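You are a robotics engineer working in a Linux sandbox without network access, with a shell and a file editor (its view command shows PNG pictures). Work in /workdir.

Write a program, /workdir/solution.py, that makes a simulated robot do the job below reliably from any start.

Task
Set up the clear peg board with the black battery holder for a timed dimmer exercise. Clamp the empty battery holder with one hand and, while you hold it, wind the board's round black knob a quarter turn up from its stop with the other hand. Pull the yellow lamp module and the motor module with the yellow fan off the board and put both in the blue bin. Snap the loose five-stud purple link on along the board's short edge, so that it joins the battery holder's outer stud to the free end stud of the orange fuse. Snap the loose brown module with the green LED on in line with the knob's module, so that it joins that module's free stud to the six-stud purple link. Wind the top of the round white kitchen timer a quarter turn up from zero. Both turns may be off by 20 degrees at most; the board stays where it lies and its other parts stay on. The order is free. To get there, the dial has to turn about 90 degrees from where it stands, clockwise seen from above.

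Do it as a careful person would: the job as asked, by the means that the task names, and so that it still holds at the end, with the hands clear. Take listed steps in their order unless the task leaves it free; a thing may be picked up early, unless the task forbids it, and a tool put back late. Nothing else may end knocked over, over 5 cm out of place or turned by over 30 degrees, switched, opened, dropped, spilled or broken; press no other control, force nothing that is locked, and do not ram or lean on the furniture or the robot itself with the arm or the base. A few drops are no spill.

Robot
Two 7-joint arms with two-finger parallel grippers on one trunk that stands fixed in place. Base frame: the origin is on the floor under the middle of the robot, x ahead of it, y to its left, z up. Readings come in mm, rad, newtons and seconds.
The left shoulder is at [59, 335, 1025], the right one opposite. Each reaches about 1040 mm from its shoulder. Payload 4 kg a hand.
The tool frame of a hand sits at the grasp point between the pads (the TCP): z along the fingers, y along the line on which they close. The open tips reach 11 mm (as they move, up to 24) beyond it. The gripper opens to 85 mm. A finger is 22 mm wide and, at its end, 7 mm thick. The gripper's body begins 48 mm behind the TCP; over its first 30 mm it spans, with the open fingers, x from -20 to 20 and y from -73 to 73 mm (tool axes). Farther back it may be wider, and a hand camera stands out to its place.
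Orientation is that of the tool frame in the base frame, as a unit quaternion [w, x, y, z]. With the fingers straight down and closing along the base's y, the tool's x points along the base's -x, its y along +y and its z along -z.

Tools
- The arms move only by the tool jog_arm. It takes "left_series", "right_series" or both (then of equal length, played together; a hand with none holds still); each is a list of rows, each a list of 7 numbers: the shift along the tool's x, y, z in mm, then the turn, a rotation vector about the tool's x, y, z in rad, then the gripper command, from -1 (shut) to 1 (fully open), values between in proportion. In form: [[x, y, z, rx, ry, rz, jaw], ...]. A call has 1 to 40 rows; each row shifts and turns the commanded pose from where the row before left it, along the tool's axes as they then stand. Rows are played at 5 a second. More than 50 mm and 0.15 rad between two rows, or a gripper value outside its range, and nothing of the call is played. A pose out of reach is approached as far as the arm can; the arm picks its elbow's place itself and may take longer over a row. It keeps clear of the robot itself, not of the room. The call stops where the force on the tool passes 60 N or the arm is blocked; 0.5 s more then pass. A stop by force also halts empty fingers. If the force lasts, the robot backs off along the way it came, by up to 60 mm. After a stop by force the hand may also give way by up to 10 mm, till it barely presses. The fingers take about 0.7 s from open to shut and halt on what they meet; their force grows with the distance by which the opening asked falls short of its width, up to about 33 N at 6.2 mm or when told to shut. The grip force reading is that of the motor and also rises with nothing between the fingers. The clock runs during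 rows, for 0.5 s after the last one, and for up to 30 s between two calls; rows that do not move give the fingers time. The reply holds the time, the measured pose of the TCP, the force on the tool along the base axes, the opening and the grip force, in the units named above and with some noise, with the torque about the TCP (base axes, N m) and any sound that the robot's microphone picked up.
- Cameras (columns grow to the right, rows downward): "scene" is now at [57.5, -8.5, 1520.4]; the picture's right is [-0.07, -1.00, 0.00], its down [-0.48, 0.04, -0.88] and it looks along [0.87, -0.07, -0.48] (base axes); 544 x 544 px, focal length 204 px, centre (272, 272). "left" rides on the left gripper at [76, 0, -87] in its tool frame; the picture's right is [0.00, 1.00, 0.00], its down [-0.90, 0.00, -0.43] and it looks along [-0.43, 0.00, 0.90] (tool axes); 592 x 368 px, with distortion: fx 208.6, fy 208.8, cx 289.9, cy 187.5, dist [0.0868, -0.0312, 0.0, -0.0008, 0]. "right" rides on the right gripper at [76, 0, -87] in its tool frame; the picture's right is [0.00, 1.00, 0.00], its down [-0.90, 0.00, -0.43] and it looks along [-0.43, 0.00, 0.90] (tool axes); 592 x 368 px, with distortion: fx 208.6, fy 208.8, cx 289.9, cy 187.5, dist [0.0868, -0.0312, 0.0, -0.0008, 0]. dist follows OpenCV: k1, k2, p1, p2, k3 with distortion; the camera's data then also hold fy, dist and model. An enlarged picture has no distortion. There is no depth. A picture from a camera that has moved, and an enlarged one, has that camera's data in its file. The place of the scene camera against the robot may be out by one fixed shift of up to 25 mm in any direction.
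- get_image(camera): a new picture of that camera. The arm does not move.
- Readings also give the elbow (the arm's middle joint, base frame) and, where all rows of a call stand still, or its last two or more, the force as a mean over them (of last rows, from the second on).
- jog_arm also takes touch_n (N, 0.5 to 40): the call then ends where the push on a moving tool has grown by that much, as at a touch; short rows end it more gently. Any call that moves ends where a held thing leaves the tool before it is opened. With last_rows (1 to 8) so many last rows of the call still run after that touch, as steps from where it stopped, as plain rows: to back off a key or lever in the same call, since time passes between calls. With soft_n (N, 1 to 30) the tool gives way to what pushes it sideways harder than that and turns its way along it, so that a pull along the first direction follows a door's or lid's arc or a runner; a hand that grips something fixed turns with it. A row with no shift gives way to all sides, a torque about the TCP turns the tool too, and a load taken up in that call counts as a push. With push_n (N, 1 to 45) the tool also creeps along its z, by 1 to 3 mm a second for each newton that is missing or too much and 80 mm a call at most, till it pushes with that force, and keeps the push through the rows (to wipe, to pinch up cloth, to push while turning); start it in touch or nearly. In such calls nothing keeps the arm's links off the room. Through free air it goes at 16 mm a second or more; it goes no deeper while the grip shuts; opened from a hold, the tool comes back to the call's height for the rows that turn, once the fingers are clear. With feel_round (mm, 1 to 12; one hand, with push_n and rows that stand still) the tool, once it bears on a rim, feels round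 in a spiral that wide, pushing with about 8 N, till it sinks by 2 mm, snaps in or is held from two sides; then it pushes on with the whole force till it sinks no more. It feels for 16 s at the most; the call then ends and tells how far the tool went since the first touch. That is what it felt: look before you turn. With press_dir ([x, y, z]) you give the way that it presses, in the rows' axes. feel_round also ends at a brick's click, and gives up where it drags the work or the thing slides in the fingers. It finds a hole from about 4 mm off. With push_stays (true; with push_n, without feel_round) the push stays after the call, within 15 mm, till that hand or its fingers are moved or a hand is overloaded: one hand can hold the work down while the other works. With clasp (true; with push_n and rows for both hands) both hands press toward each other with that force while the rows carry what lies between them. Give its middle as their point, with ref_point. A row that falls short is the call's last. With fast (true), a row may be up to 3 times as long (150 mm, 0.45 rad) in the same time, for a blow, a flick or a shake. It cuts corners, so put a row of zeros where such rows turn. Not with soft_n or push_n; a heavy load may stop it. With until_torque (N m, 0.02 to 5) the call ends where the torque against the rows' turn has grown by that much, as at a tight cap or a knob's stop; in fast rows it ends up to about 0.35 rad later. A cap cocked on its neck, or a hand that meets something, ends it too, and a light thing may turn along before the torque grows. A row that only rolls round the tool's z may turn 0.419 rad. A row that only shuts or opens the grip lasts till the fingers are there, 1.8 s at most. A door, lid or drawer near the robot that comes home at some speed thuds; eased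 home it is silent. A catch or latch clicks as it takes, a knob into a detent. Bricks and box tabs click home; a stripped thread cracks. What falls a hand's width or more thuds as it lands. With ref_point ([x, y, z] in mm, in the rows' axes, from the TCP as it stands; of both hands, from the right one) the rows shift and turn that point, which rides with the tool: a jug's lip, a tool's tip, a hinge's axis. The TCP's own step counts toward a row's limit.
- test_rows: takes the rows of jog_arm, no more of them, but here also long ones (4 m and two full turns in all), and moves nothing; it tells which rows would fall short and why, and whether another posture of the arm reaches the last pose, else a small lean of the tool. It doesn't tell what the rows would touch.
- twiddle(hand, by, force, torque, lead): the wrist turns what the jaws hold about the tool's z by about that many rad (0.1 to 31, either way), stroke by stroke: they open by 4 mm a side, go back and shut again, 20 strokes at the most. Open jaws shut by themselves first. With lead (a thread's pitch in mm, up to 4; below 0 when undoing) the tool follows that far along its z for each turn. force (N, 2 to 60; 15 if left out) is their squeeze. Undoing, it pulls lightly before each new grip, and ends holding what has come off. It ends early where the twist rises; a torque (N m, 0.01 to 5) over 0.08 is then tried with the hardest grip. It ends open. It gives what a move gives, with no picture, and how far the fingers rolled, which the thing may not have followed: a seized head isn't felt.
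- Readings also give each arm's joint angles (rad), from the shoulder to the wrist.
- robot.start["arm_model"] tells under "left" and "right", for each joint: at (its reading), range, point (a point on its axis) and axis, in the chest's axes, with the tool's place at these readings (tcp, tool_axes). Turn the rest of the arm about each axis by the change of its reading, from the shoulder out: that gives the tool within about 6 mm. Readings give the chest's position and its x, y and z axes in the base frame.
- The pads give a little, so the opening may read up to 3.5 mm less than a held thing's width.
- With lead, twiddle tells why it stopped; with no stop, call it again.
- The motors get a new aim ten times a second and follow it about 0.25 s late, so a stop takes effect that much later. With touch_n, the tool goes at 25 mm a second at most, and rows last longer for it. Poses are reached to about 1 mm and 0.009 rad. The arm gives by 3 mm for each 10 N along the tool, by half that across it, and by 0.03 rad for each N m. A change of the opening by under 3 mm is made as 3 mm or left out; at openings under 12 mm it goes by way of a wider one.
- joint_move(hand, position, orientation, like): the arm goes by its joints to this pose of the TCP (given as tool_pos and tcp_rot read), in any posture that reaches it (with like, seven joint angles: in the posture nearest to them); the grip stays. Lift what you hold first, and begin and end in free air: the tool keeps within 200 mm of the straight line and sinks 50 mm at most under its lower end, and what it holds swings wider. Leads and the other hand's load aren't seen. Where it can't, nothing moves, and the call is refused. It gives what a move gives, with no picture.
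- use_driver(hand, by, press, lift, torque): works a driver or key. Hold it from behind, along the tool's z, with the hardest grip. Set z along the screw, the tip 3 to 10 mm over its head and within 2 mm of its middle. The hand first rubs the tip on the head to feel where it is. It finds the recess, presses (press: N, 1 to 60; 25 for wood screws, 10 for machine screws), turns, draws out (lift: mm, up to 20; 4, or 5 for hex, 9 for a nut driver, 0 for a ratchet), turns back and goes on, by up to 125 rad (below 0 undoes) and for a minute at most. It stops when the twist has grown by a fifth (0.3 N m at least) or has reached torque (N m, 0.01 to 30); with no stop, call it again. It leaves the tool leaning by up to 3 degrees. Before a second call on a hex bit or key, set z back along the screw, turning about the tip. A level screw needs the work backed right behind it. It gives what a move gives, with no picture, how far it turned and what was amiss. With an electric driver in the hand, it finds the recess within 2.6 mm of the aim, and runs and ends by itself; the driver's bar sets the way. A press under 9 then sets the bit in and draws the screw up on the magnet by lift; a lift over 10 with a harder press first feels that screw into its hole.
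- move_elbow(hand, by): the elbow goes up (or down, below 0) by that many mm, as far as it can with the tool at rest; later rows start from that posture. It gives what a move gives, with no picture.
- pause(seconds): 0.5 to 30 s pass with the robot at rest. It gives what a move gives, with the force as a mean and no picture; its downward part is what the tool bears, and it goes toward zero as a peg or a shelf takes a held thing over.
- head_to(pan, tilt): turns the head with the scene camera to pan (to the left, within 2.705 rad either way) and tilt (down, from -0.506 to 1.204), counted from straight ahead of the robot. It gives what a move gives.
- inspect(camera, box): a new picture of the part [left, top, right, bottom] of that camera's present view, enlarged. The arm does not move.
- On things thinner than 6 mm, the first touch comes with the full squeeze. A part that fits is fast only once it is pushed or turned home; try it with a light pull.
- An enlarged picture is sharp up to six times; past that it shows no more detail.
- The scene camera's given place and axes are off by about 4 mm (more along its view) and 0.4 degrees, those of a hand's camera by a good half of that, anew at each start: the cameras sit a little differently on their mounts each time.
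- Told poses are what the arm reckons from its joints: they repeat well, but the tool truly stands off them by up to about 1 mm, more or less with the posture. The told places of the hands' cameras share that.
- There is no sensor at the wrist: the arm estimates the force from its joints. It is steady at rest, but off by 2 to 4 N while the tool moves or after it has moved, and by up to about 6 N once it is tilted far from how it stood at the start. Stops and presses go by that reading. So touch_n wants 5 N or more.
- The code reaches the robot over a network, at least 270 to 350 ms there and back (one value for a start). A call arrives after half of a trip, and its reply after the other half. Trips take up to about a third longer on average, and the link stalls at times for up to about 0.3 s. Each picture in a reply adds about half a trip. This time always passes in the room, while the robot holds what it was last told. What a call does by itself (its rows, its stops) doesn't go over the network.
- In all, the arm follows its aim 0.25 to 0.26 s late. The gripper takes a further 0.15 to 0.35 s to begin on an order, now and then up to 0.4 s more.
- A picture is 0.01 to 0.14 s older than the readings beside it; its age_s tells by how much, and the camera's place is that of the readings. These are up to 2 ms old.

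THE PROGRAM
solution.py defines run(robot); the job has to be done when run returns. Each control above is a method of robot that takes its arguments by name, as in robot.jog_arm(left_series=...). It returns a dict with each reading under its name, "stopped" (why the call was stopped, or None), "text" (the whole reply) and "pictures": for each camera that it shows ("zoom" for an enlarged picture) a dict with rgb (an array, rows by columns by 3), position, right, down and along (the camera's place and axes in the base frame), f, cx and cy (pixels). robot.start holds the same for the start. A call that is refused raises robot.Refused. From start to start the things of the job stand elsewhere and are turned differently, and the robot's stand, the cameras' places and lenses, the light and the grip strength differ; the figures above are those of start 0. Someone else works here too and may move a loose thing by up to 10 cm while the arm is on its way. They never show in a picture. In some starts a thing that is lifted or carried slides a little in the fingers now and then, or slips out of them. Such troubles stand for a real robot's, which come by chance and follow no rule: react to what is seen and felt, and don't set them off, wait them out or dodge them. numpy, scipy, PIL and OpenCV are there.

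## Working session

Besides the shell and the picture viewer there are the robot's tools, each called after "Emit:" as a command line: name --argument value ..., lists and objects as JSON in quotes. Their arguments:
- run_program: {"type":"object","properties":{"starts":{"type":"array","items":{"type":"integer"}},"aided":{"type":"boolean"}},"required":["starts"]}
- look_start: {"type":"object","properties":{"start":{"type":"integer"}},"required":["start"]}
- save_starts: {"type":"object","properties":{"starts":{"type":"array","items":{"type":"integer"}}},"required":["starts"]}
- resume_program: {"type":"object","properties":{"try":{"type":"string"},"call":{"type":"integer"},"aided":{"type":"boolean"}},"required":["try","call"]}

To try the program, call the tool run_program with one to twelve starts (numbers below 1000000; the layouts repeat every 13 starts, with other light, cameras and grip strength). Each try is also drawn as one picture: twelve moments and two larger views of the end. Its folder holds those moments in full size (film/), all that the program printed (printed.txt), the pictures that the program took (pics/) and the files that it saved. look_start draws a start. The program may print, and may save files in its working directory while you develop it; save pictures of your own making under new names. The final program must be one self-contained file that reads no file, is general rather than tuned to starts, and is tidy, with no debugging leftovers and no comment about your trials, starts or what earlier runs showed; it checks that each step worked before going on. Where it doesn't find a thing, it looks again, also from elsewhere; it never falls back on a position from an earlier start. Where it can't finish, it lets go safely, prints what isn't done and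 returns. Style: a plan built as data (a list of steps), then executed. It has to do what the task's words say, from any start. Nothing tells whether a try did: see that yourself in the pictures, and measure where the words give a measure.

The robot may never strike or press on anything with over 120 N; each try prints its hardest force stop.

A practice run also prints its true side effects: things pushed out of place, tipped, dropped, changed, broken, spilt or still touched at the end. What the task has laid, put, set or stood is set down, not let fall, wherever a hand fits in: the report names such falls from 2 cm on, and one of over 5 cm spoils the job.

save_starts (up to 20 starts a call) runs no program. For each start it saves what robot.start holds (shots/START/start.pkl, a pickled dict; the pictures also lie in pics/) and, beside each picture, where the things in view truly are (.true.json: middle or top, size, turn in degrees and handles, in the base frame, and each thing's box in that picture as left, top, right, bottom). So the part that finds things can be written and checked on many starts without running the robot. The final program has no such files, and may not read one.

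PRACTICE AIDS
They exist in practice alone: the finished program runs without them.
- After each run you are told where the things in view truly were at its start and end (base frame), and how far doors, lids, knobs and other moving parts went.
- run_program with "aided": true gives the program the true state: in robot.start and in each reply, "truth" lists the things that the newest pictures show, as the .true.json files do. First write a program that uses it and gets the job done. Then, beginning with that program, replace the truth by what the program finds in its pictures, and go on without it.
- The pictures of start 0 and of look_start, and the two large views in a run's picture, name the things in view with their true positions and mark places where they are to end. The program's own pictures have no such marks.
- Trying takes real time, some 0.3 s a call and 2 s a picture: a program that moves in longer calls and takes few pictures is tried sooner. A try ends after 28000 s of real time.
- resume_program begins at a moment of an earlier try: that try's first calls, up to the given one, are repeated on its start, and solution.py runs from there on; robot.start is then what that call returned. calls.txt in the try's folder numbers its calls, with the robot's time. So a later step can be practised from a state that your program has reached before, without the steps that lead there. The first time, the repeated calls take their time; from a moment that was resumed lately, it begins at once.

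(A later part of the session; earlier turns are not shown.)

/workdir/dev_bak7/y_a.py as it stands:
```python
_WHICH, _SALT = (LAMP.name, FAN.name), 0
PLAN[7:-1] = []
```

```bash
cd /workdir/dev; cat d_bench.py
```

```text
# ---------------------------------------------------------------- knowing the bench

HOVER = 70.0                                      # a hand looks from this far before it goes in
FREE_HEIGHT, CARRY_HEIGHT = 170.0, 72.0           # least heights of travel over the bench
FALL_HALF = (260.0, 260.0)                        # how far a part that falls may bounce
CAMERA = np.array([76.0, 0.0, -87.0])             # in the tool frame
HAND_DOUBT = [2.5, 2.5, 5.0, 0.25, 0.25, 0.25]    # how far a camera's mount may be out
HEAD_DOUBT = [20.0, 20.0, 20.0, 0.4, 0.4, 0.4]


def slant(pose, place):
    """How far from the vertical a hand's camera sees a place."""
    ray = pose.point(CAMERA) - place.pose.at
    return math.degrees(math.atan2(math.hypot(*ray[:2]), ray[2]))


class Bench:
    """Where things are, how to find them again, and moves that keep clear of them."""

    def __init__(self, robot):
        self.robot = robot
        self.sounds = Counter()
        self.astray = {}                          # near where a part is that may not lie flat
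        self.arms = [Arm(robot, name, self.sounds, self.astray) for name in ("left", "right")]
        self.wide = dict(robot.start["pictures"])
        self.first_poses = {arm.name: arm.pose for arm in self.arms}
        self.mounts = {camera: np.zeros(6) for camera in ("left", "right", "scene")}
        self.gains = {camera: white_balance(picture["rgb"]) for camera, picture in self.wide.items()}
        self.pan = None
        self.area = WORK_AREA
        self.places = {}
        self.seated = [LAMP, FAN]
        self.other_yellow = []

    # ------------------------------------------------------------ seeing

    def place(self, thing):
        if thing.name not in self.places:
            self.search(thing)
        return self.places[thing.name]

    def seat(self, part):
        return self.place(BOARD).child(*part.seat, UPPER_LEVEL)

    def is_seated(self, part):
        return any(part is other for other in self.seated)

    def face(self, pan):
        if pan != self.pan:
            self.robot.head_to(pan=pan, tilt=0.8)
            self.wide["scene"] = self.robot.get_image(camera="scene")["pictures"]["scene"]
            self.pan = pan

    def look(self, arm, points):
        """An enlarged view of the points from a hand's camera or, with no arm, from the head."""
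        camera = arm.name if arm else "scene"
        if arm:
            points = self.first_poses[camera].point(arm.measured.local(points))
        size = np.array(self.wide[camera]["rgb"].shape[1::-1], float)
        at = np.clip(View(self.wide[camera], self.mounts[camera]).pixels(points), 0, size)
        half = size / 2 * np.clip(1.05 * (np.ptp(at, axis=0) / size).max(), 1 / 6, 1.0)
        middle = np.clip((at.min(axis=0) + at.max(axis=0)) / 2, half, size - half)
        reply = self.robot.inspect(camera=camera, box=[*map(float, middle - half), *map(float, middle + half)])
        picture = reply["pictures"]["zoom"]
        return View(dict(picture, rgb=(picture["rgb"] * self.gains[camera]).astype(np.float32)), self.mounts[camera])

    def overview(self, pan=0.0):
        """Views of the whole work area from the head, with both arms out of the way."""
        self.park()
        self.face(pan)
        return [self.look(None, self.area.point(block(x0, x1, y - 240, y + 240, 0, top)))
                for x0, x1, top in ((-390, -100, 40), (-150, 380, BIN_RIM)) for y in (-430, 0, 430)]

    def lookouts(self):
        """Sets of views of the work area, each from somewhere else."""
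        for pan in (0.0, 0.3, -0.3):
            yield self.overview(pan)
        for arm in self.arms:
            for x, y in ((-170, 0), (-170, 250), (100, 250), (100, 0)):
                point = self.area.point([x, y * arm.side, 0])
                self.go(arm, self.vantage(arm, point, 330.0, 35.0))
                yield [self.look(arm, point + block(-300, 300, -400, 400, 0, 0))]

    def masked(self, thing, views):
        """The views without the known things that could be mistaken for this one."""
        def known(*shapes):
            return [(self.places[other.name], shape) for other, shape in shapes if other.name in self.places]

        if not isinstance(thing, Part):
            return views
        things = known(*[(bin_, [block(-78, 78, -120, 120, 0, BIN_RIM)]) for bin_ in (BLUE_BIN, RED_BIN)])
        if thing is LINK:
            things += known((BOARD, BOARD_LINKS))
        if thing is not FAN and self.is_seated(FAN):
            things += [(self.seat(FAN), [rings([(40, 25), (40, 45)], 12)])]
        if thing.pattern is YELLOW_SPOT:
            things += self.other_yellow
        pale = known((BOARD, BOARD_MODULES), (TIMER, TIMER.shape + DIAL_SHAPE))
        return [view.without(things).without(pale, "white") for view in views]

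    def note_other_yellow(self):
        """Note what is yellow beside the board, so that it is never taken for a module that fell."""
        board = [(self.place(BOARD), [block(-150, 150, -110, 110, 0, 60)])]
        points = sheet(self.area, 500.0, 900.0, 0.0, 10.0)
        rgb, seen = mosaic([view.without(board) for view in self.overview()], points)
        yellow = cv2.morphologyEx(np.uint8(colours(rgb)["yellow"] * seen > 0.5), cv2.MORPH_OPEN, np.ones((2, 2)))
        count, labels = cv2.connectedComponents(cv2.dilate(yellow, np.ones((7, 7))))
        self.other_yellow = [(self.area, [self.area.local(points[labels == label])]) for label in range(1, count)]

    def spot(self, thing, views, around, half, pattern=None):
        """The rough place of a thing in some views, or None."""
        pattern = pattern or thing.pattern
        score, place = find(self.masked(thing, views), pattern, around, half)
        if score < pattern.least:
            return None
        if thing.shape is BIN_SHAPE:
            views = sorted(views, key=lambda view: np.count_nonzero(view.outline(place, BIN_SHAPE, 0.2)))[-2:]
            starts = [place._replace(yaw=yaw) for yaw in range(0, 360, 45)]
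            score, place = fit_outline(views, pattern.patches[0][0], BIN_SHAPE, starts, 24.0)
            return place if score > 0.3 else None
        return place._replace(yaw=0.0) if thing is TIMER else place

    def survey(self, things, views):
        """Note the places of those things that the views show. True if they show all."""
        for thing in things:
            place = self.spot(thing, views, self.area, WORK_HALF)
            if place:
                self.places[thing.name] = place
        return all(thing.name in self.places for thing in things)

    def search(self, thing):
        self.places.pop(thing.name, None)
        if not any(self.survey([thing], views) for views in self.lookouts()):
            raise Trouble("the %s is nowhere to be seen" % thing.name)

    def board_studs(self):
        """The board's studs that no loose part covers."""
        board, studs = self.place(BOARD), BOARD_STUDS
        for part in (LINK, LED):
            if part.name in self.places:
                covers = board.local(self.places[part.name].point(part.studs))
                studs = studs[cdist(studs[:, :2], covers[:, :2]).min(axis=1) > 12]
        return studs

    def over_board(self, place):
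        return np.all(np.abs(self.place(BOARD).local(place.pose.at)[:2]) < [140, 98])

    def fit_part(self, view, part, rough, level):
        """A loose part's place from its studs. On the board its height has to be measured too."""
        height, doubt = (level + UPPER_LEVEL, 10.0) if self.over_board(rough) else (level, 0.1)
        top = view.meet(view.pixels(rough.point([0, 0, PLATE])), height + PLATE)
        yaw = self.place(part).yaw + wrap(2 * (rough.yaw - self.place(part).yaw)) / 2
        return fit_studs(view, [Place(*top[:2], height, yaw)], part.studs, min(len(part.studs), 4), doubt)

    def measure(self, arm, thing):
        """Measure a thing with the hand's camera from where it is. The view, or None if it isn't there."""
        last = self.place(thing)._replace(z=arm.level)
        reach = np.abs(np.vstack(thing.shape)[:, :2]).max()
        margin = 15.0 if thing is BOARD else 45.0
        view = self.look(arm, np.vstack([last.point(np.vstack(thing.shape)) + shift
                                         for shift in block(-margin, margin, -margin, margin, 0, 0)]))
        if thing is BLUE_BIN:
            score, place = fit_outline([view], "blue", BIN_SHAPE, [last, last._replace(yaw=last.yaw + 180)], 16.0)
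            place = place if score > 0.4 else None
        else:
            place = self.spot(thing, [view], last, (reach + 90.0,) * 2)
        if place and thing is TIMER:
            score, place = fit_outline([view], "white", DIAL_SHAPE, [place], 6.0)
            place = place if score > 0.55 else None
        elif place and thing is BOARD:
            place = fit_board(view, place, self.board_studs(), 5)
        elif place and isinstance(thing, Part):
            place = self.fit_part(view, thing, place, arm.level)
        elif isinstance(thing, Part) and self.over_board(last):     # glare may hide its colour
            place = self.fit_part(view, thing, self.place(thing), arm.level)
            place = place if place and place.z > arm.level + UPPER_LEVEL - 3 else None
        if not place:
            return None
        self.places[thing.name] = place
        return view

    def vantage(self, arm, point, distance, pitch=0.0, aside=0.0):
        """A pose in free air from which the hand's camera has a point in view, clear of the fingers."""
        axes = attitude(arm.outward(point) + aside, pitch)
        for farther in range(0, 200, 20):
            pose = arm.drawn_in(Pose(point - axes @ (CAMERA + (distance + farther) * turn("y", -17)[:, 2]), axes))
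            if gap(pose.point(arm.body()), self.obstacles()) > 15:
                break
        return pose

    def nearest(self, place):
        return min(self.arms, key=lambda arm: np.linalg.norm(arm.shoulder - place.pose.at))

    def locate(self, thing, arm=None):
        """Measure the board or the bin from above, searching for it if it has gone."""
        arm = arm or self.nearest(self.place(thing))
        for aside in (0.0, 40.0, -40.0):
            if thing is BOARD:
                pose = self.vantage(arm, self.place(thing).pose.at, 250.0, aside=aside)
            else:
                pose = self.vantage(arm, self.place(thing).point([0, 0, 60]), 290.0, 42.0, aside / 2)
            self.go(arm, pose)
            view = self.measure(arm, thing)
            if view:
                return view
            self.search(thing)
        raise Trouble("the %s cannot be made out from close by" % thing.name)

    def views_around(self, place):
        """Views of a place from the head and, from three sides, from a hand."""
        arm, middle = self.nearest(place), place.point([0, 0, 15])
        box = middle + block(-100, 100, -100, 100, -15, 35)
        self.park()
        self.face(0.0)
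        views = [self.look(None, box)]
        arm.opening = 85.0
        for pitch, aside in ((-20, 80 * arm.side), (15, 0), (-20, -80 * arm.side)):
            self.go(arm, self.vantage(arm, middle, 260.0, pitch, aside))
            views.append(self.look(arm, box))
        return [view for view in views if view.sample([[middle]])[1].min() > 10]

    def find_fallen(self, part, around):
        """The pose of a part that fell near a place, or None if it is not seen outside the bins."""
        for views in self.lookouts():
            for pattern in [part.pattern] + ([] if part is LINK else [PALE_UNDERSIDE]):
                rough = self.spot(part, views, around._replace(z=self.area.z), FALL_HALF, pattern)
                if rough:
                    score, pose = fit_pose(self.masked(part, self.views_around(rough)), part, rough)
                    if score > 0.42:
                        return pose
        return None

    # ------------------------------------------------------------ moving

    def obstacles(self, *ignored):
        """The boxes that stand on the bench, each with its place."""
        boxes = [(self.places[thing.name], box) for thing in (BOARD, BLUE_BIN, RED_BIN, TIMER)
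                 if thing.name in self.places and not any(thing is other for other in ignored) for box in thing.shape]
        if BOARD.name in self.places and not any(BOARD is other for other in ignored):
            boxes += [(self.seat(part), box) for part in self.seated for box in part.shape]
        return boxes

    def other(self, arm):
        return self.arms[arm is self.arms[0]]

    def go(self, arm, goal, alone=True):
        """Take a hand to a pose in free air, no higher than the things on the way demand."""
        other = self.other(arm)
        if alone:
            self.park(other)
        body, obstacles = arm.body(), self.obstacles()

        def room(poses):
            points = np.vstack([pose.point(body) for pose in poses])
            return min(gap(points, obstacles), points[:, 2].min() - arm.level, arm.gap_to(other, other.pose, poses))

        needed = min(12.0, room([arm.pose, goal]) - 1)
        near = np.linalg.norm((goal.at - arm.pose.at)[:2]) < 110
        lowest = CARRY_HEIGHT if arm.load or near else FREE_HEIGHT
        for height in arm.level + np.arange(lowest, 280.0, 15.0):
            poses = arm.route(goal, height)
            if room(poses) >= needed:
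                arm.follow(poses)
                arm.pose = arm.measured
                return
        raise Trouble("the %s arm has no free way" % arm.name)

    def carry_low(self, arm, goal):
        """Carry a part toward a point without raising it, as far as the way is free: it has less far to fall."""
        way = between(arm.pose, Pose(np.append(goal[:2], arm.pose.at[2]), arm.pose.axes), 30.0)
        body, obstacles, walls = arm.body(), self.obstacles(), self.obstacles(BOARD, TIMER)
        arm.follow(list(itertools.takewhile(lambda pose: arm.reaches(pose) and gap(pose.point(body), obstacles) > 10
                                            and gap(pose.point(body), walls) > 50, way)))

    def park(self, *arms):
        for arm in arms or self.arms:
            if np.linalg.norm(arm.pose.at - arm.home.at) > 10:
                self.go(arm, arm.home, alone=False)
                arm.untwist()

    def effort(self, arm, pose, points, obstacles):
        """How awkward it is for a hand to go in to a pose; infinite where it cannot."""
        way = [pose.backed(distance) for distance in np.linspace(HOVER, 0.0, 5)]
        reserve = 0.12 * (fingertip(0) - points[:, 2]) - 1.5      # over the bench, the more the farther back
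        if not arm.reaches(*way) or np.any(pose.point(points)[:, 2] < arm.level + reserve):
            return math.inf
        room = gap(np.vstack([step.point(points) for step in way]), obstacles)
        elbow, _, roll = np.abs(arm.bends(pose))
        strain = 3 * roll + 40 * max(0.0, roll - 2.3) + 10 * max(0.0, 0.7 - elbow)
        return math.inf if room < 1.5 else strain + 3 * max(0.0, 15 - room)

    def close_in(self, thing, plan, opening):
        """Hover before the pose that `plan` picks and measure the thing there, until it stays put.

        Returns the arm and the pose, corrected by the measurement.
        """
        for _ in range(4):
            expected = self.place(thing)
            arm, pose = plan()
            if not arm.load:
                arm.opening = opening
            hovers = [arm.drawn_in(Pose(pose.point([x, 0, z]), pose.axes)) for x, z in ((0, -HOVER), (-35, -HOVER - 20))]
            vantages = [self.vantage(arm, expected.pose.at, 250.0, *way) for way in ((0, 0), (35, 30), (10, -60))]
            for viewpoint in [hover for hover in hovers if slant(hover, expected) < 50] + vantages:
                self.go(arm, viewpoint)
                if self.measure(arm, thing):
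                    break
            else:
                self.search(thing)
                continue
            found = self.place(thing)
            if found.distance(expected) < 8 and abs(wrap(found.yaw - expected.yaw)) < 5:
                pose = found.pose.times(expected.pose.inverse()).times(pose)
                if viewpoint is not hovers[0]:
                    self.go(arm, hovers[0])
                arm.line(arm.drawn_in(pose.backed(HOVER - 20)))
                return arm, pose
        raise Trouble("the %s is never where it was last seen" % thing.name)


def easiest(options, what):
    """Of options that begin with their effort, the rest of the easiest."""
    best = min(options, key=first, default=[math.inf])
    if math.isinf(best[0]):
        raise Trouble("no hand can get at the %s" % what)
    return best[1:]
```

```bash
cd /workdir/dev; sed -n 1,330p e_job.py
```

```text
# ---------------------------------------------------------------- the steps

QUARTER = 90.0
GRIP_LEANS = {LAMP.name: (-36, -22, 0, 20), FAN.name: (-38, -25)}     # the fan's blades bar the others
HOLDER_OPENING, KNOB_OPENING = 67.0, 28.0
KNOB_STROKE = 100.0                               # the longest one
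LIGHT_PUSH = 3.0                                  # N, to move a thing under the fingertips


class Job(Bench):
    """The steps of the job. Each can be begun again from wherever it broke off."""

    def __init__(self, robot):
        super().__init__(robot)
        self.bin_contents, self.bin_spots_used = [], []     # x and y in the bin, and a weight
        self.rests = {}                                     # where each loose part lay on the bench
        self.vain_presses = 0
        self.dial_turn = 0.0

    # ------------------------------------------------------------ getting ready

    def find_things(self):
        self.survey([BOARD, BLUE_BIN, RED_BIN, TIMER], self.overview())
        self.place(BOARD)

    def calibrate_hand(self, index):
        """Learn where a hand's camera sits, from three views of the board and one touch."""
        arm = self.arms[index]
        arm.opening = 85.0
        sightings, places = [], []
        for aside in (-80.0 * arm.side, 80.0 * arm.side, 0.0):
            board = self.place(BOARD)
            self.go(arm, self.vantage(arm, board.pose.at, 250.0, aside=aside))
            view = self.look(arm, board.point(block(-150, 130, -110, 90, 10, 10)))
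            place = self.spot(BOARD, [view], board, (230.0, 230.0))
            place = place and fit_board(view, place, BOARD_STUDS, 7, 30.0)
            if place:
                sightings.append((view.picture, *sight_studs(view, place, BOARD_STUDS, 2.5)))
                places.append(place)
                self.places[BOARD.name] = place
        if len(places) < 2 or max(place.distance(places[0]) for place in places) > 20:
            self.search(BOARD)
            raise Trouble("the views of the board do not agree")
        _, board = adjust(sightings, places[-1], HAND_DOUBT + [50, 50, 30, 20])
        probes = [(stud[2], Pose(board.point(stud), attitude(board.yaw + heading)).backed(fingertip(0)))
                  for stud in PROBE_STUDS for heading in range(0, 360, 90)]
        pose, = easiest(((self.effort(arm, pose, hand_points(40), self.obstacles(BOARD)) + height, pose)
                         for height, pose in probes), BOARD.name)
        arm.opening = 0.0
        self.go(arm, pose.raised(35))
        with arm.visit(pose.raised(-14), 0.0, touch=True) as touched:
            if not touched:
                raise Trouble("the board was not felt where it was seen")
            arm.level = board.z + arm.measured.at[2] - pose.at[2]
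        self.area = WORK_AREA._replace(z=arm.level)
        self.mounts[arm.name], self.places[BOARD.name] = adjust(
            sightings, board._replace(z=arm.level), HAND_DOUBT + [50, 50, 0.01, 20])

    def calibrate_head(self):
        """Learn where the head's camera sits from the measured board, then find all things anew."""
        self.park()
        self.face(0.0)
        board = self.place(BOARD)
        view = self.look(None, board.point(block(-180, 170, -140, 130, 10, 10)))
        seen = self.spot(BOARD, [view], board, (220.0, 220.0))
        seen = seen and fit_board(view, seen, BOARD_STUDS, 6, 30.0)
        if not seen:
            raise Trouble("the head camera cannot make out the board")
        sighting = (view.picture, *sight_studs(view, seen, BOARD_STUDS, 2.5))
        self.mounts["scene"], _ = adjust([sighting], board, HEAD_DOUBT + [0.01] * 4)
        self.survey([BLUE_BIN, RED_BIN, TIMER, LINK, LED], self.overview())

    # ------------------------------------------------------------ taking parts

    def carrier(self, part):
        return next((arm for arm in self.arms if arm.load and arm.load.part is part), None)

    def take(self, arm, part, lying, pose, thinnest=None):
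        """Go in with fingers that are open a little wider than a part, grip it and lift it."""
        pops, opening = self.sounds["pop"], arm.opening
        with arm.visit(pose, opening):
            arm.grip(0.0)
            if not (thinnest or part.width - 3) < arm.width < opening - 6:
                raise Trouble("the fingers did not close on the %s" % part.name)
            arm.load = gripped(part, lying, arm.measured, arm.width)
            self.seated = [other for other in self.seated if other is not part]
            self.places.pop(part.name, None)
            try:
                arm.line(pose.raised(24), 4.0)
            finally:
                self.sounds["pop"] = max(pops, self.sounds["pop"] - 1)    # the part's own
        return arm

    def pull_off(self, part):
        """Pull a module off the board, held by one end so that the other can reach deep into the bin."""
        def plan():
            seat, options = self.seat(part), []
            for arm, lean in itertools.product(self.arms, GRIP_LEANS[part.name]):
                height = 1.5 + 0.16 * abs(lean)
                poses = [Pose(seat.point([0, 27.0 * end, height]), attitude(seat.yaw + 90 * end, lean))
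                         .backed(fingertip(part.width)) for end in (1, -1)]
                efforts = [self.effort(arm, pose, hand_points(32), self.obstacles(BOARD)) for pose in poses]
                if not math.isinf(min(efforts)):
                    pose = poses[np.argmin(efforts)]
                    cost = self.way_into_bin(arm, gripped(part, seat.pose, pose, part.width))[0]
                    options.append((0.15 * min(efforts) + cost, arm, pose))
            return easiest(options, part.name)

        arm, pose = self.close_in(BOARD, plan, 32.0)
        return self.take(arm, part, self.seat(part).pose, pose)

    def draw_clear(self, part, lying):
        """Draw a part away from what it lies against, under the shut fingertips."""
        points = lying.point(np.vstack(part.shape))
        shift = max((50 * turn("z", heading)[:, 0] for heading in range(0, 360, 30)),
                    key=lambda shift: gap(points + shift, self.obstacles()))
        middle = (points.min(axis=0) + points.max(axis=0)) / 2
        self.astray[part.name] = Place(*(middle + shift), 0.0)
        arm, pose = self.way_to_press(middle, bearing(lying.axes[:, 1]))
        arm.opening = 0.0
        self.go(arm, arm.drawn_in(pose.backed(HOVER)))
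        with arm.visit(pose.raised(-6), 0.0, touch=True) as touched:
            if touched:
                arm.push(LIGHT_PUSH)
                arm.push(LIGHT_PUSH, arm.rows(between(arm.pose, Pose(arm.pose.at + shift, arm.pose.axes), 5.0)))
                arm.line(arm.pose.raised(45))

    def grips(self, part, lying, pinches, pitches, lifts):
        """The ways to grip a loose part: the effort, the hand, its load and its opening."""
        for arm, (point, axis, size, avoid) in itertools.product(self.arms, pinches):
            if abs(lying.axes[2, axis]) > 0.72:
                continue
            heading = bearing(lying.axes[:, axis])
            width, _, depth = np.abs(turn("z", heading).T @ lying.axes) @ size
            points = np.vstack([hand_points(width + 12), hand_points(width)])
            obstacles = self.obstacles() + [(lying, box) for box in avoid]
            tip = lying.point(point) - UP * 0.3 * depth
            tip[2] = max(tip[2], arm.level + 2)
            for end, pitch in itertools.product((90, -90), pitches):
                options = []
                for lean, lift in itertools.product((0, 4, 8, 12), lifts):
                    axes = arm.leaned(attitude(heading + end, pitch), tip, lean)
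                    pose = Pose(tip + UP * (lift + 0.15 * (lean + abs(pitch))), axes).backed(fingertip(width))
                    options.append((self.effort(arm, pose, points, obstacles) + 2 * lean + 10 * lift, pose))
                effort, pose = min(options, key=first)
                if effort < math.inf:
                    effort += 1.5 * abs(pitch) + abs(point[1]) + point[2]
                    yield effort, arm, gripped(part, lying, pose, size[axis]), width + 12

    def find_grip(self, part, lying, then, pinches, pitches=(0, 15, -15), lifts=(0,)):
        """The hand, its pose and its opening for a loose part; `then` tells the effort of going on with a load.

        Where there is none, the part is drawn clear for the next attempt.
        """
        least, best = math.inf, None
        for effort, arm, load, opening in sorted(self.grips(part, lying, pinches, pitches, lifts), key=first):
            if effort < least:
                effort += then(arm, load)[0]
            if effort < least:
                least, best = effort, (arm, load.taken, opening)
        if not best:
            self.draw_clear(part, lying)
            raise Trouble("no hand can get at the %s" % part.name)
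        return best

    def pick_up(self, part, then):
        """Pick up a part that lies flat, near its middle."""
        pinches = [pinch for pinch in part.pinches if abs(pinch.point[1]) < 20]
        arm, pose = self.close_in(
            part, lambda: self.find_grip(part, self.place(part).pose, then, pinches)[:2], part.width + 12)
        self.rests.setdefault(part.name, self.place(part))
        return self.take(arm, part, self.place(part).pose, pose)

    def pick_fallen(self, part, lying, then):
        arm, pose, opening = self.find_grip(part, lying, then, part.pinches, (0, 20, -20, 38, -38, 52), (0, 3, 6))
        arm.opening = opening
        self.go(arm, arm.drawn_in(pose.backed(HOVER)))
        return self.take(arm, part, lying, pose, 3.0)

    def release(self, arm):
        width, arm.load = arm.load.width, None
        arm.grip(width + 9)

    def set_down(self, arm, pose):
        """Lower a held part to a pose of the hand, or as far as it goes, and let go."""
        part, hold, width, _ = arm.load
        self.go(arm, arm.drawn_in(pose.backed(HOVER)))
        with arm.visit(pose.raised(8), width + 9, touch=True) as touched:
            if not touched:
                arm.line(pose.raised(-3), 3.0, touch_n=TOUCH)
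            self.release(arm)
        lying = pose.times(hold)
        self.places[part.name] = Place(*lying.at, bearing(lying.axes[:, 0]))

    # ------------------------------------------------------------ into the bin

    def look_into_bin(self, arm=None):
        """Measure the bin, and note the spots of its floor on which something lies; the yellow things are tall."""
        view = self.locate(BLUE_BIN, arm)
        floor = sheet(self.place(BLUE_BIN), 56.0, 96.0, BIN_FLOOR + 7, 8.0)
        rgb, inside = view.sample(floor)
        fits = colours(rgb)
        taken = (fits["blue"] < 0.2) & (rgb.max(axis=-1) > 40) & (inside > 0)
        spots = self.place(BLUE_BIN).local(floor[taken])[:, :2]
        self.bin_contents = np.column_stack([spots, 0.02 + 0.1 * fits["yellow"][taken]]).tolist()

    def way_into_bin(self, arm, load):
        """The cost of the gentlest way to set a held part down in the bin, its outer pose and its inner."""
        bin_, hold = self.place(BLUE_BIN), load.hold
        held = hold.point(np.vstack(load.part.shape))
        points = np.vstack([held, hand_points(load.width + 9)])
        shoulder = bin_.local(arm.shoulder)
        spots = np.reshape(self.bin_contents + self.bin_spots_used, (-1, 3))

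        def poses(x, y, heading, pitch, slant, fall):
            axes = (Rotation.from_euler("z", heading[:, None], degrees=True).as_matrix() @ DOWNWARD
                    @ Rotation.from_euler("y", pitch[:, None], degrees=True).as_matrix())
            inner = np.column_stack([x, y, BIN_FLOOR + fall - (axes[:, 2] @ held.T).min(axis=1)])
            back = -axes[:, :, 1][:, [1, 0]] * [-1, 1] * np.tan(np.radians(slant))[:, None]
            outer = inner + np.column_stack([back, np.ones(len(x))]) * (BIN_RIM + 15 - BIN_FLOOR - fall)[:, None]
            return axes, outer, inner

        def breach(axes, outer, inner):
            cloud, worst = points @ axes.transpose(0, 2, 1), np.zeros(len(axes))
            for at in np.linspace(outer, inner, 9):
                span = np.linalg.norm(at - HAND * axes[:, :, 2] - shoulder, axis=1)
                worst = np.maximum.reduce([worst, 6 - room_in_bin(cloud + at[:, None]), span - STRETCH + 4])
            return worst

        def cost(values):
            axes, outer, inner = poses(*values)
            lying = (held @ axes.transpose(0, 2, 1) + inner[:, None])[:, :, None]
            apart = np.linalg.norm(lying[..., :2] - spots[:, :2], axis=-1) + 0.12 * lying[..., 2]
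            crowding = np.maximum(16 - apart.min(axis=1), 0) @ spots[:, 2]
            sink = (axes @ hold.point([0, 0, 12]) + inner)[:, 2] - 12 - BIN_FLOOR
            return 0.5 * (sink + values[-1]) + 3 * np.maximum(sink - 38, 0) + crowding + 20 * breach(axes, outer, inner)

        ahead = bearing(-shoulder)
        bounds = [(-55, 55), (-100, 85), (ahead - 60, ahead + 60), (-10, 55), (0, 55), (0, 90)]
        best = least_of(cost, [bounds] * 2, 10, 90)
        way = poses(*best.x[:, None])
        axes, outer, inner = (array[0] for array in way)
        return (best.fun if breach(*way)[0] < 4 else math.inf,
                bin_.pose.times(Pose(outer, axes)), bin_.pose.times(Pose(inner, axes)))

    def lower_into_bin(self, arm):
        part, hold, width, _ = arm.load
        for _ in range(3):
            expected = self.place(BLUE_BIN)
            outer, inner = easiest([self.way_into_bin(arm, arm.load)], "floor of the bin")
            self.carry_low(arm, outer.at)
            self.go(arm, outer)
            if not self.measure(arm, BLUE_BIN):
                self.look_into_bin(arm)
            elif self.place(BLUE_BIN).distance(expected) < 5:
                break
        else:
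            raise Trouble("the bin is never where it was last seen")
        held = self.place(BLUE_BIN).local(inner.times(hold).point(np.vstack(part.shape)))
        self.bin_spots_used.append([*held[np.argsort(held[:, 2])[:2], :2].mean(axis=0), 1.0])
        with arm.visit(Pose(inner.at + 0.12 * (outer.at - inner.at), inner.axes), width + 9):
            arm.line(inner.raised(-3), 3.0, touch_n=TOUCH)
            self.release(arm)

    def by_bin(self, point, margin):
        return np.all(np.abs(self.place(BLUE_BIN).local(point[:3])[:2]) < np.add([67, 108], margin))

    def stow(self, part):
        """Put a module in the bin, from its seat or from wherever it has fallen."""
        if self.is_seated(part):
            self.look_into_bin()
            self.pull_off(part)
        elif not self.carrier(part):
            lost = self.astray.get(part.name, self.place(BLUE_BIN))
            lying = self.find_fallen(part, lost)
            if lying and not self.by_bin(lying.at, 0):
                self.pick_fallen(part, lying, self.way_into_bin)
            elif not lying and not self.by_bin(lost, 80):
                raise Trouble("the %s is nowhere to be seen" % part.name)
        if self.carrier(part):
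            self.lower_into_bin(self.carrier(part))
            self.astray.pop(part.name, None)
        if self.spot(part, self.overview(), self.place(BLUE_BIN), FALL_HALF):
            raise Trouble("something yellow lies outside the bin")

    # ------------------------------------------------------------ the knob

    def sight_knob(self, arm):
        """Look between the open fingers: the middle of the knob's top, and its turn from the stop."""
        board = self.place(BOARD)._replace(z=arm.level)
        arm.grip(KNOB_OPENING)
        for aside in (-30.0, 30.0, 0.0):
            seen = knob_top(self.look(arm, board.point(KNOB + block(-20, 20, -20, 20, -5, 5))), board.point(KNOB))
            if seen:
                return seen[0], (board.yaw - seen[1] + 45.0) % 360.0 - 45.0
            arm.line(arm.pose.turned(aside))
        raise Trouble("the line on the knob cannot be made out")

    def turn_knob(self, arm, axes):
        """Roll the knob under the shut fingertips; a pinch would lever its module off the pegs.

        The strokes end with the hand turned to `axes`. The fingers slip a little, so each is measured.
        """
        loose, push, stroke, turned = self.loose, LIGHT_PUSH, 0.0, 0.0
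        for strokes_left in range(6, -1, -1):
            before = turned
            top, turned = self.sight_knob(arm)
            if abs(QUARTER - turned) < 10:
                return
            if self.loose > loose or not strokes_left:
                break
            if stroke:
                push += 1.6 * float(np.clip(1 - (turned - before) / stroke, 0.0, 1.0))
            stroke = float(np.clip(1.12 * (QUARTER - turned), -KNOB_STROKE, KNOB_STROKE))
            start = Pose(top, axes).turned(max(stroke, 0.0)).backed(fingertip(0))
            arm.grip(0.0)
            arm.line(start.raised(4))
            if not arm.line(start.raised(-4), 1.0, touch_n=TOUCH):
                raise Trouble("the knob was not felt where it was seen")
            count = math.ceil(abs(stroke) / 7.5)
            arm.push(push)
            arm.push(push, [[0.0, 0.0, 0.0, 0.0, 0.0, math.radians(stroke) / count, -1.0]] * count)
            arm.line(arm.pose.raised(10), 3.0)
            arm.pose = arm.measured
        raise Trouble("the knob stands at %.0f degrees" % turned)

    def two_hand_poses(self):
        """The hand that clamps the holder and its pose, and the pose in which the other ends on the knob."""
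```

```bash
cd /workdir/dev; sed -n 331,620p e_job.py; cat z_debug.py y_slip.py y_a.py
```

```text
        board, obstacles, options = self.place(BOARD), self.obstacles(BOARD), []
        for clamp, winder in (self.arms, self.arms[::-1]):
            grips = [(pitch, Pose(board.point(HOLDER), attitude(board.yaw + 90 * end, pitch)).backed(fingertip(HOLDER_WIDTH)))
                     for end in (1, -1) for pitch in range(-24, 25, 8)]
            grips = [(self.effort(clamp, pose, hand_points(HOLDER_OPENING), obstacles) + abs(pitch), pose)
                     for pitch, pose in grips]
            for heading in range(0, 360, 30):
                last = Pose(board.point(KNOB), attitude(heading)).backed(fingertip(0))
                sweep = [last.turned(angle) for angle in np.linspace(0.0, KNOB_STROKE, 4)]
                effort = max(self.effort(winder, pose, hand_points(KNOB_OPENING), obstacles) for pose in sweep)
                if math.isinf(effort) or not winder.reaches(*sweep):
                    continue
                for grip_effort, grip in grips:
                    if grip_effort < math.inf:
                        room = winder.gap_to(clamp, grip, sweep + [sweep[-1].backed(HOVER)])
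                        options.append((effort + grip_effort + 2 * max(0.0, 70 - room) if room > 12 else math.inf,
                                        clamp, grip, last))
        return easiest(options, "battery holder and the knob at once")

    @contextmanager
    def clamping(self, arm):
        """Hold the battery holder, about which the open fingers stand."""
        loose = self.loose
        try:
            arm.grip(HOLDER_WIDTH + 0.2, HOLDER_WIDTH - 3)
            if abs(arm.width - HOLDER_WIDTH) > 2:
                raise Trouble("the fingers did not close on the battery holder")
            if self.loose > loose:
                raise Trouble("the battery holder has come loose")
            yield
        finally:
            arm.grip(HOLDER_OPENING)

    def wind_knob(self):
        """Both hands go in before the clamp shuts, since an arm on its way shakes the other."""
        self.press_loose_parts()
        clamp, *poses = self.two_hand_poses()
        winder = self.other(clamp)
        grip, last = (self.place(BOARD).pose.inverse().times(pose) for pose in poses)
        _, grip = self.close_in(BOARD, lambda: (clamp, self.place(BOARD).pose.times(grip)), HOLDER_OPENING)
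        last = self.place(BOARD)._replace(z=winder.level).pose.times(last)
        winder.opening = KNOB_OPENING
        with clamp.visit(grip, HOLDER_OPENING):
            try:
                self.go(winder, last.turned(KNOB_STROKE).backed(HOVER), alone=False)
                with winder.visit(last.turned(KNOB_STROKE).raised(8), KNOB_OPENING), self.clamping(clamp):
                    self.turn_knob(winder, last.axes)
            finally:
                self.park(winder)

    # ------------------------------------------------------------ pressing

    def press(self, arm, pose, depth):
        """Push down with shut fingers, harder each time, until something snaps. True if it did."""
        snaps = self.sounds["snap"]
        arm.grip(0.0)
        with arm.visit(pose.raised(4), 0.0):
            touched = arm.line(pose.raised(-depth), 1.0, touch_n=TOUCH)
            for force in (14, 18, 24) if touched else ():
                arm.push(force)
                if self.sounds["snap"] > snaps:
                    return True
        return False

    def way_to_press(self, point, yaw):
        """The hand, and its pose with shut fingers on a point, their broad side along `yaw`."""
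        options = []
        for arm, end, lean in itertools.product(self.arms, (0, 180), (0, 3, 6, 10, 15)):
            pose = Pose(point + UP * 0.15 * lean, arm.leaned(attitude(yaw + end), point, lean)).backed(fingertip(0))
            effort = self.effort(arm, pose, hand_points(0), self.obstacles(BOARD))
            options.append((effort + 8 * lean + 0.05 * np.linalg.norm(point - arm.pose.at), arm, pose))
        return easiest(options, BOARD.name)

    @property
    def loose(self):
        """How many more parts were heard to pop off than to snap on, apart from those that were meant to."""
        return self.sounds["pop"] - self.sounds["snap"]

    def press_loose_parts(self):
        """Press the parts that the hands may have strained, one by one, until none is loose."""
        added = [(*part.seat, UPPER_LEVEL + PLATE + 2) for part in (LINK, LED) if self.is_seated(part)]
        for spot in added + PRESS_SPOTS:
            if self.loose > 0 and self.vain_presses < 2 * len(PRESS_SPOTS):     # the board creeps under each
                snapped = self.press(*self.close_in(BOARD, lambda: self.way_to_press(
                    self.place(BOARD).point(spot), self.place(BOARD).yaw), 0.0), 6.0)
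                self.vain_presses = 0 if snapped else self.vain_presses + 1

    def secure_parts(self):
        self.press_loose_parts()
        if self.loose > 0:
            raise Trouble("a part was heard to come loose and does not snap back")

    # ------------------------------------------------------------ snapping parts on

    def way_onto(self, place, arm, load):
        """The effort of laying a held part on a place, and the hand's pose for it."""
        poses = [place.child(0, 0, 0, end).pose.times(load.hold.inverse()) for end in (0, 180)]
        points = hand_points(load.width + 9)
        return min(((self.effort(arm, pose, points, self.obstacles(BOARD)), pose) for pose in poses), key=first)

    def off_seat(self, part):
        """How far the farther end stud of a part is from the stud that it belongs on."""
        ends = [place.point(part.studs[[0, -1]])[:, :2] for place in (self.place(part), self.seat(part))]
        return cdist(*ends).min(axis=1).max()

    def off_hold(self, arm):
        """How far the camera sees a held part's studs from where they should be: it may have slid."""
        part, lying = arm.load.part, arm.measured.times(arm.load.hold)
        view = self.look(arm, lying.point(block(-25, 25, -70, 70, 0, PLATE)))
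        errors = stud_errors(view, lying, *sight_studs(view, lying, part.studs, 10.0))
        agree = len(errors) >= min(len(part.studs), 4) and np.ptp(errors, axis=0).max() < 3
        return np.append(errors.mean(axis=0), 0.0) if agree else np.zeros(3)

    def lay_on_seat(self, arm):
        part, _, width, taken = arm.load
        _, pose = self.close_in(BOARD, lambda: (arm, *easiest(
            [self.way_onto(self.seat(part), arm, arm.load)], "place of the " + part.name)), 0.0)
        pose = Pose(pose.at - self.off_hold(arm), pose.axes)
        with arm.visit(pose.raised(7), width + 9, touch=True) as touched:
            if not touched:
                arm.pose = arm.measured
                arm.line(pose.raised(-2), 3.0, touch_n=TOUCH)
                self.places[part.name] = self.seat(part)
                self.release(arm)
        if arm.load:
            self.set_down(arm, taken)
            raise Trouble("the %s met something above its studs" % part.name)

    def way_to_lay(self, arm, load):
        """The effort of laying a held part back on the bench, and the hand's pose for it.

        A part that is held wrong side up is stood on one end, leaning so that it tips onto its underside.
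        """
        plate, points, obstacles = load.part.shape[0], hand_points(load.width + 9), self.obstacles()
        options = []
        for yaw, tilt in itertools.product(range(0, 360, 30), (0, 40, -40, 50, -50, 60, -60, 70, -70)):
            flat = self.rests[load.part.name].child(0, 0, 0, yaw).pose
            foot = np.array([0.0, -np.sign(tilt) * plate[:, 1].max(), 0.0])
            pose = flat.times(Pose(foot - turn("x", tilt) @ foot, turn("x", tilt))).times(load.hold.inverse())
            crowding = max(0.0, 40 - gap(flat.point(plate), obstacles))
            options.append((self.effort(arm, pose, points, obstacles) + abs(tilt) + 3 * crowding, pose))
        return min(options, key=first)

    def lay_flat(self, part):
        """Bring a part that has gone astray to lie free on the bench, top side up."""
        for _ in range(5):
            if not self.carrier(part):
                lying = self.find_fallen(part, self.astray[part.name])
                if not lying:
                    raise Trouble("the %s is nowhere to be seen" % part.name)
                place = Place(*lying.at[:2], self.area.z, bearing(lying.axes[:, 0]))
                if lying.axes[2, 2] > 0.9 and gap(place.point(part.shape[0]), self.obstacles()) > 3:
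                    self.places[part.name] = place
                    del self.astray[part.name]
                    return
                self.rests.setdefault(part.name, place)
                self.pick_fallen(part, lying, self.way_to_lay)
            arm = self.carrier(part)
            self.set_down(arm, *easiest([self.way_to_lay(arm, arm.load)], "bench"))
            self.astray[part.name] = self.places.pop(part.name)
        raise Trouble("the %s does not come to lie top side up" % part.name)

    def press_home(self, part):
        def plan():
            place = self.place(part)
            return self.way_to_press(place.point([0, 0, STUD_TOP if part is LINK else PLATE]), place.yaw + 90)

        arm, pose = self.close_in(part, plan, part.width + 12)
        self.measure(arm, BOARD)
        if self.off_seat(part) > 3:
            raise Trouble("the %s does not lie on its studs" % part.name)
        if not self.press(arm, pose, 6.0):
            raise Trouble("the %s did not snap" % part.name)
        self.seated.append(part)
        self.sounds["snap"] -= 1

    def snap_on(self, part):
        try:
            if part.name in self.astray:
                self.lay_flat(part)
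            if not self.carrier(part):
                self.pick_up(part, partial(self.way_onto, self.seat(part)))
            self.lay_on_seat(self.carrier(part))
            self.press_home(part)
        except Trouble:
            if part.name in self.places:
                self.astray.setdefault(part.name, self.places[part.name])
            raise

    # ------------------------------------------------------------ the timer

    def read_scale(self):
        self.face(0.0)
        view = self.look(None, self.place(TIMER).point(block(-45, 45, -45, 45, 20, 70)))
        return dial_scale(view, fit_outline([view], "white", DIAL_SHAPE, [self.place(TIMER)], 3.0)[1])

    def turn_dial(self, angle):
        """One stroke: grip the dial alone and turn it, pressing the timer's base onto the bench."""
        pivot = np.array([-5.0, 0.0, fingertip(2 * DIAL_RADIUS)])

        def plan():
            point, obstacles, options = self.place(TIMER).point([0, 0, DIAL_GRIP]), self.obstacles(TIMER), []
            for arm, pitch, aside in itertools.product(self.arms, range(0, 41, 5), range(-90, 91, 15)):
                turns = [attitude(arm.outward(point) + aside + angle * share, pitch) for share in (0.5, 0.0, -0.5)]
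                sweep = [Pose(point - axes @ pivot, axes) for axes in turns]
                effort = max(self.effort(arm, pose, hand_points(80), obstacles) for pose in sweep)
                options.append((effort + 0.5 * pitch + 0.02 * np.linalg.norm(point - arm.pose.at), arm, sweep[0]))
            return easiest(options, TIMER.name)

        arm, pose = self.close_in(TIMER, plan, 80.0)
        before = self.read_scale()
        down = -UP @ pose.axes
        press = turn("y", math.degrees(math.atan2(down[0], down[2])) / 3) @ down
        with arm.visit(pose, 80.0):
            arm.grip(0.0)
            if abs(arm.width - 2 * DIAL_RADIUS) > 3:
                raise Trouble("the fingers did not close on the dial")
            count = math.ceil(abs(angle) / 3)
            rows = [[0.0, 0.0, 0.0, *map(float, down * math.radians(angle) / count), -1.0]] * count
            arm.push(12, press_dir=press.tolist())
            arm.push(12, rows + arm.rows([arm.pose] * 2), press_dir=press.tolist(), ref_point=pivot.tolist())
            arm.grip(80.0)
            arm.line(arm.drawn_in(arm.pose.backed(45)))
        self.measure(arm, TIMER)
        turned = dial_shift(before, self.read_scale(), angle + 6)
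        self.dial_turn += angle if turned is None else turned
        return turned

    def wind_timer(self):
        """Wind in short strokes, a little past the mark, since the dial runs back."""
        for _ in range(7):
            missing = QUARTER + 6 - self.dial_turn
            if missing < 7:
                return
            self.turn_dial(min(missing, 33.0))
        raise Trouble("the dial has turned only %.0f degrees" % self.dial_turn)

    # ------------------------------------------------------------ the end

    def let_go(self):
        """Put back whatever is still held, and take the hands away."""
        for arm in self.arms:
            if arm.load:
                self.set_down(arm, arm.load.taken)
        self.park()


Step = namedtuple("Step", "text action arguments needed")

PLAN = [
    Step("find the things", Job.find_things, (), True),
    Step("calibrate the left hand", Job.calibrate_hand, (0,), True),
    Step("calibrate the right hand", Job.calibrate_hand, (1,), True),
    Step("calibrate the head camera", Job.calibrate_head, (), False),
    Step("note what else is yellow", Job.note_other_yellow, (), False),
    Step("put the lamp module in the blue bin", Job.stow, (LAMP,), False),
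    Step("put the fan module in the blue bin", Job.stow, (FAN,), False),
    Step("clamp the holder and wind the knob", Job.wind_knob, (), False),
    Step("see that the board's own parts are fast", Job.secure_parts, (), False),
    Step("snap on the five-stud link", Job.snap_on, (LINK,), False),
    Step("snap on the LED module", Job.snap_on, (LED,), False),
    Step("see that all parts are fast", Job.secure_parts, (), False),
    Step("wind the timer", Job.wind_timer, (), False),
    Step("take the hands clear", Job.let_go, (), False),
]
ATTEMPTS = 6


def attempt(job, step):
    """Carry out a step, beginning again after trouble. True if it worked."""
    for _ in range(ATTEMPTS):
        try:
            step.action(job, *step.arguments)
            return True
        except (Trouble, job.robot.Refused) as trouble:
            print("%s: %s" % (step.text, trouble))
    return False


def run(robot):
    job = Job(robot)
    undone = []
    for index, step in enumerate(PLAN):
        if not attempt(job, step):
            attempt(job, PLAN[-1])
            undone += PLAN[index:-1] if step.needed else [step]
            if step.needed:
                break
    print("Not done: " + "; ".join(step.text for step in undone) if undone else "All steps are done.")


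# ---- debugging tail
import traceback
np.set_printoptions(precision=1, suppress=True, linewidth=200)
_NAMES = {BOARD.name: 'practice board', BLUE_BIN.name: 'spares bin', TIMER.name: 'dial', LINK.name: 'five-stud link', LED.name: 'green led module', LAMP.name: 'lamp module', FAN.name: 'fan motor'}
_LOG, _FITS = [], []
class _Proxy:
    def __init__(s, robot):
        s.r = robot; s.start = robot.start; s.Refused = robot.Refused; s.T = {}; s.t = 0; s.n = 0; s.last = {}
    def __getattr__(s, name):
        def call(**k):
            r = getattr(s.r, name)(**k); s.n += 1; s.t = r.get('time', s.t)
            if r.get('truth') is not None:
                s.last = {t['name']: t for t in r['truth']}; s.T.update(s.last)
            heard = [l for l in r['text'].splitlines() if l.startswith('heard') or 'reach' in l]
            if name in ('jog_arm', 'joint_move', 'move_elbow'):
                h = k.get('hand') or ('left' if 'left_series' in k else 'right')
                opts = {a: b for a, b in k.items() if 'series' not in a and a in ('touch_n', 'push_n', 'by')}
                _L('  %s %s n=%d %s p=%s F=%s w=%.1f g=%.0f q7=%.2f sw=%.2f %s %s' % (name[:3], h[0], len(k.get(h + '_series', [])), opts or '', np.array(r[h + '_tool_pos']), np.array(r[h + '_contact_force']), r[h + '_width'], r[h + '_gripper_force'], r[h + '_joint angles'][6], _swivel(r, h), (r['stopped'] or '')[15:75], heard or ''))
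            elif heard: _L('  %s %s' % (name, heard))
            return r
        return call
def _swivel(r, h):
    side = 1 if h == 'left' else -1; w, x, y, z = r[h + '_tcp_rot']; S = np.array(_P.start['chest position']) + [60, 330 * side, 0]
    W = Pose(np.array(r[h + '_tool_pos']), Rotation.from_quat([x, y, z, w]).as_matrix()).backed(HAND).at; a = (W - S) / np.linalg.norm(W - S)
    up = UP - a * a[2]; up /= np.linalg.norm(up); e = np.array(r[h + '_elbow']) - S
    return math.atan2(e @ np.cross(up, a) * side, e @ up)
def _L(text):
    _LOG.append('%3d %5.1f %s' % (_P.n, _P.t, text))
_measure = Bench.measure
def _m(self, arm, thing):
    v = _measure(self, arm, thing); p = self.places.get(thing.name); t = _P.last.get(_NAMES[thing.name])
    _L('MEASURE %s %s %s %s truth %s' % (arm.name[0], thing.name, 'ok' if v else 'FAILED', np.array(p), t and (t['centre'], t.get('yaw'), t.get('tilt'), t.get('now'))))
    return v
Bench.measure = _m
def _wrap(owner, name, show):
    f = getattr(owner, name) if owner else globals()[name]
    def g(*a, **k):
        r = f(*a, **k); _L('%s %s' % (name.upper(), show(r, *a))); return r
    setattr(owner, name, g) if owner else globals().__setitem__(name, g)
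_wrap(Bench, 'survey', lambda r, s, things, v: {t.name: np.array(s.places.get(t.name)) for t in things})
_wrap(Job, 'sight_knob', lambda r, *a: (r and (r[0].round(2).tolist(), round(r[1])), _P.T.get('dimmer knob', {}).get('now')))
_wrap(Job, 'way_into_bin', lambda r, s, a, l: (a.name, round(float(r[0]), 1), r[2].at))
_wrap(None, 'dial_shift', lambda r, *a: (r, _P.T.get('dial', {}).get('now')))
_wrap(Job, 'off_seat', lambda r, *a: round(r, 1))
def _held(s, arm):
    t = _P.last.get(_NAMES[arm.load.part.name]); P = arm.measured.times(arm.load.hold)
    return t and (P.local(t['centre']).round(1).tolist(), np.sign(arm.load.hold.axes[0, 1]), t['tilt'])
_wrap(Job, 'off_hold', lambda r, s, arm: (r, _held(s, arm)))
_wrap(None, 'fit_pose', lambda r, v, part, rough: _FITS.append(dict(part=part.name, rough=tuple(rough), views=[(dict(w.picture, rgb=np.clip(w.rgb, 0, 255).astype(np.uint8)), w.mount) for w in v], truth=_P.T.get(_NAMES[part.name]))) or (len(v), round(float(r[0]), 2), np.array(rough), r[1].at, round(math.degrees(math.acos(r[1].axes[2, 2]))), round(bearing(r[1].axes[:, 0])), (lambda t: t and (t['centre'], t['yaw'], t['tilt']))(_P.T.get(_NAMES[part.name]))))
_rel = Job.release
def _r(self, arm):
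    _L('RELEASE %s %s' % (arm.load.part.name, np.array(arm.measured.times(arm.load.hold).at)) + ' err %s' % (arm.measured.times(arm.load.hold).at - self.seat(arm.load.part).pose.at)) if arm.load.part.name in (LINK.name, LED.name) else None; _rel(self, arm)
Job.release = _r
_attempt = attempt
def attempt(job, step):
    _L('== %s %s' % (step.text, dict(+job.sounds) or '')); return _attempt(job, step)
_print = print
def print(*a):
    _L('PRINT ' + ' '.join(map(str, a))); _print('%.0f' % _P.t, str(a[0]).split(': ', 1)[-1][:70] if ': ' in a[0] and not a[0].startswith('Not') else a[0])
_run = run
def run(robot):
    global _P
    _P = _Proxy(robot)
    try:
        _run(_P)
    except Exception:
        _print(traceback.format_exc()[-900:])
    _print('sounds', ' '.join(l[l.index('heard') + 7:-2].replace('pop', 'P').replace('snap', 'S').replace(', ', '') + '@%.0f' % float(l.split()[1]) for l in _LOG if 'heard:' in l))
    if _FITS: import pickle; pickle.dump(_FITS, open('fits.pkl', 'wb'))
    open('log.txt', 'w').write('\n'.join(_LOG) + '\n')


# ---- experiment: open the fingers at a random moment of a carry
_SLIP, _DONE = {}, Counter()
_follow = Arm.follow
def _f(self, poses, **options):
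    if self.load and not options and self.load.part.name in _WHICH and _DONE[self.load.part.name] < _TIMES:
        name = self.load.part.name
        if name not in _SLIP:
            seed = int(self.robot.start['pictures']['scene']['rgb'].astype(int).sum()) + len(name) + ord(name[0]) + _SALT + 1000 * _DONE[name]
            _SLIP[name] = int(np.random.default_rng(seed).integers(3, 32 if self.load.part.pattern is YELLOW_SPOT else 26))
        if 0 < _SLIP[name] <= len(poses):
            n = _SLIP.pop(name); _DONE[name] += 1
            _follow(self, poses[:n]); load, self.load = self.load, None
            _L('INJECT %s at %s' % (name, self.measured.times(load.hold).at))
            self.grip(load.width + 4, 0.0); self.load = load
            return _follow(self, [self.pose])
        _SLIP[name] = max(0, _SLIP[name] - len(poses))
    return _follow(self, poses, **options)
Arm.follow = _f
ATTEMPTS = 7
_WHICH, _SALT, _TIMES = (LINK.name, LED.name), 0, 3
PLAN[11:-1] = []
PLAN[7:9] = []
```

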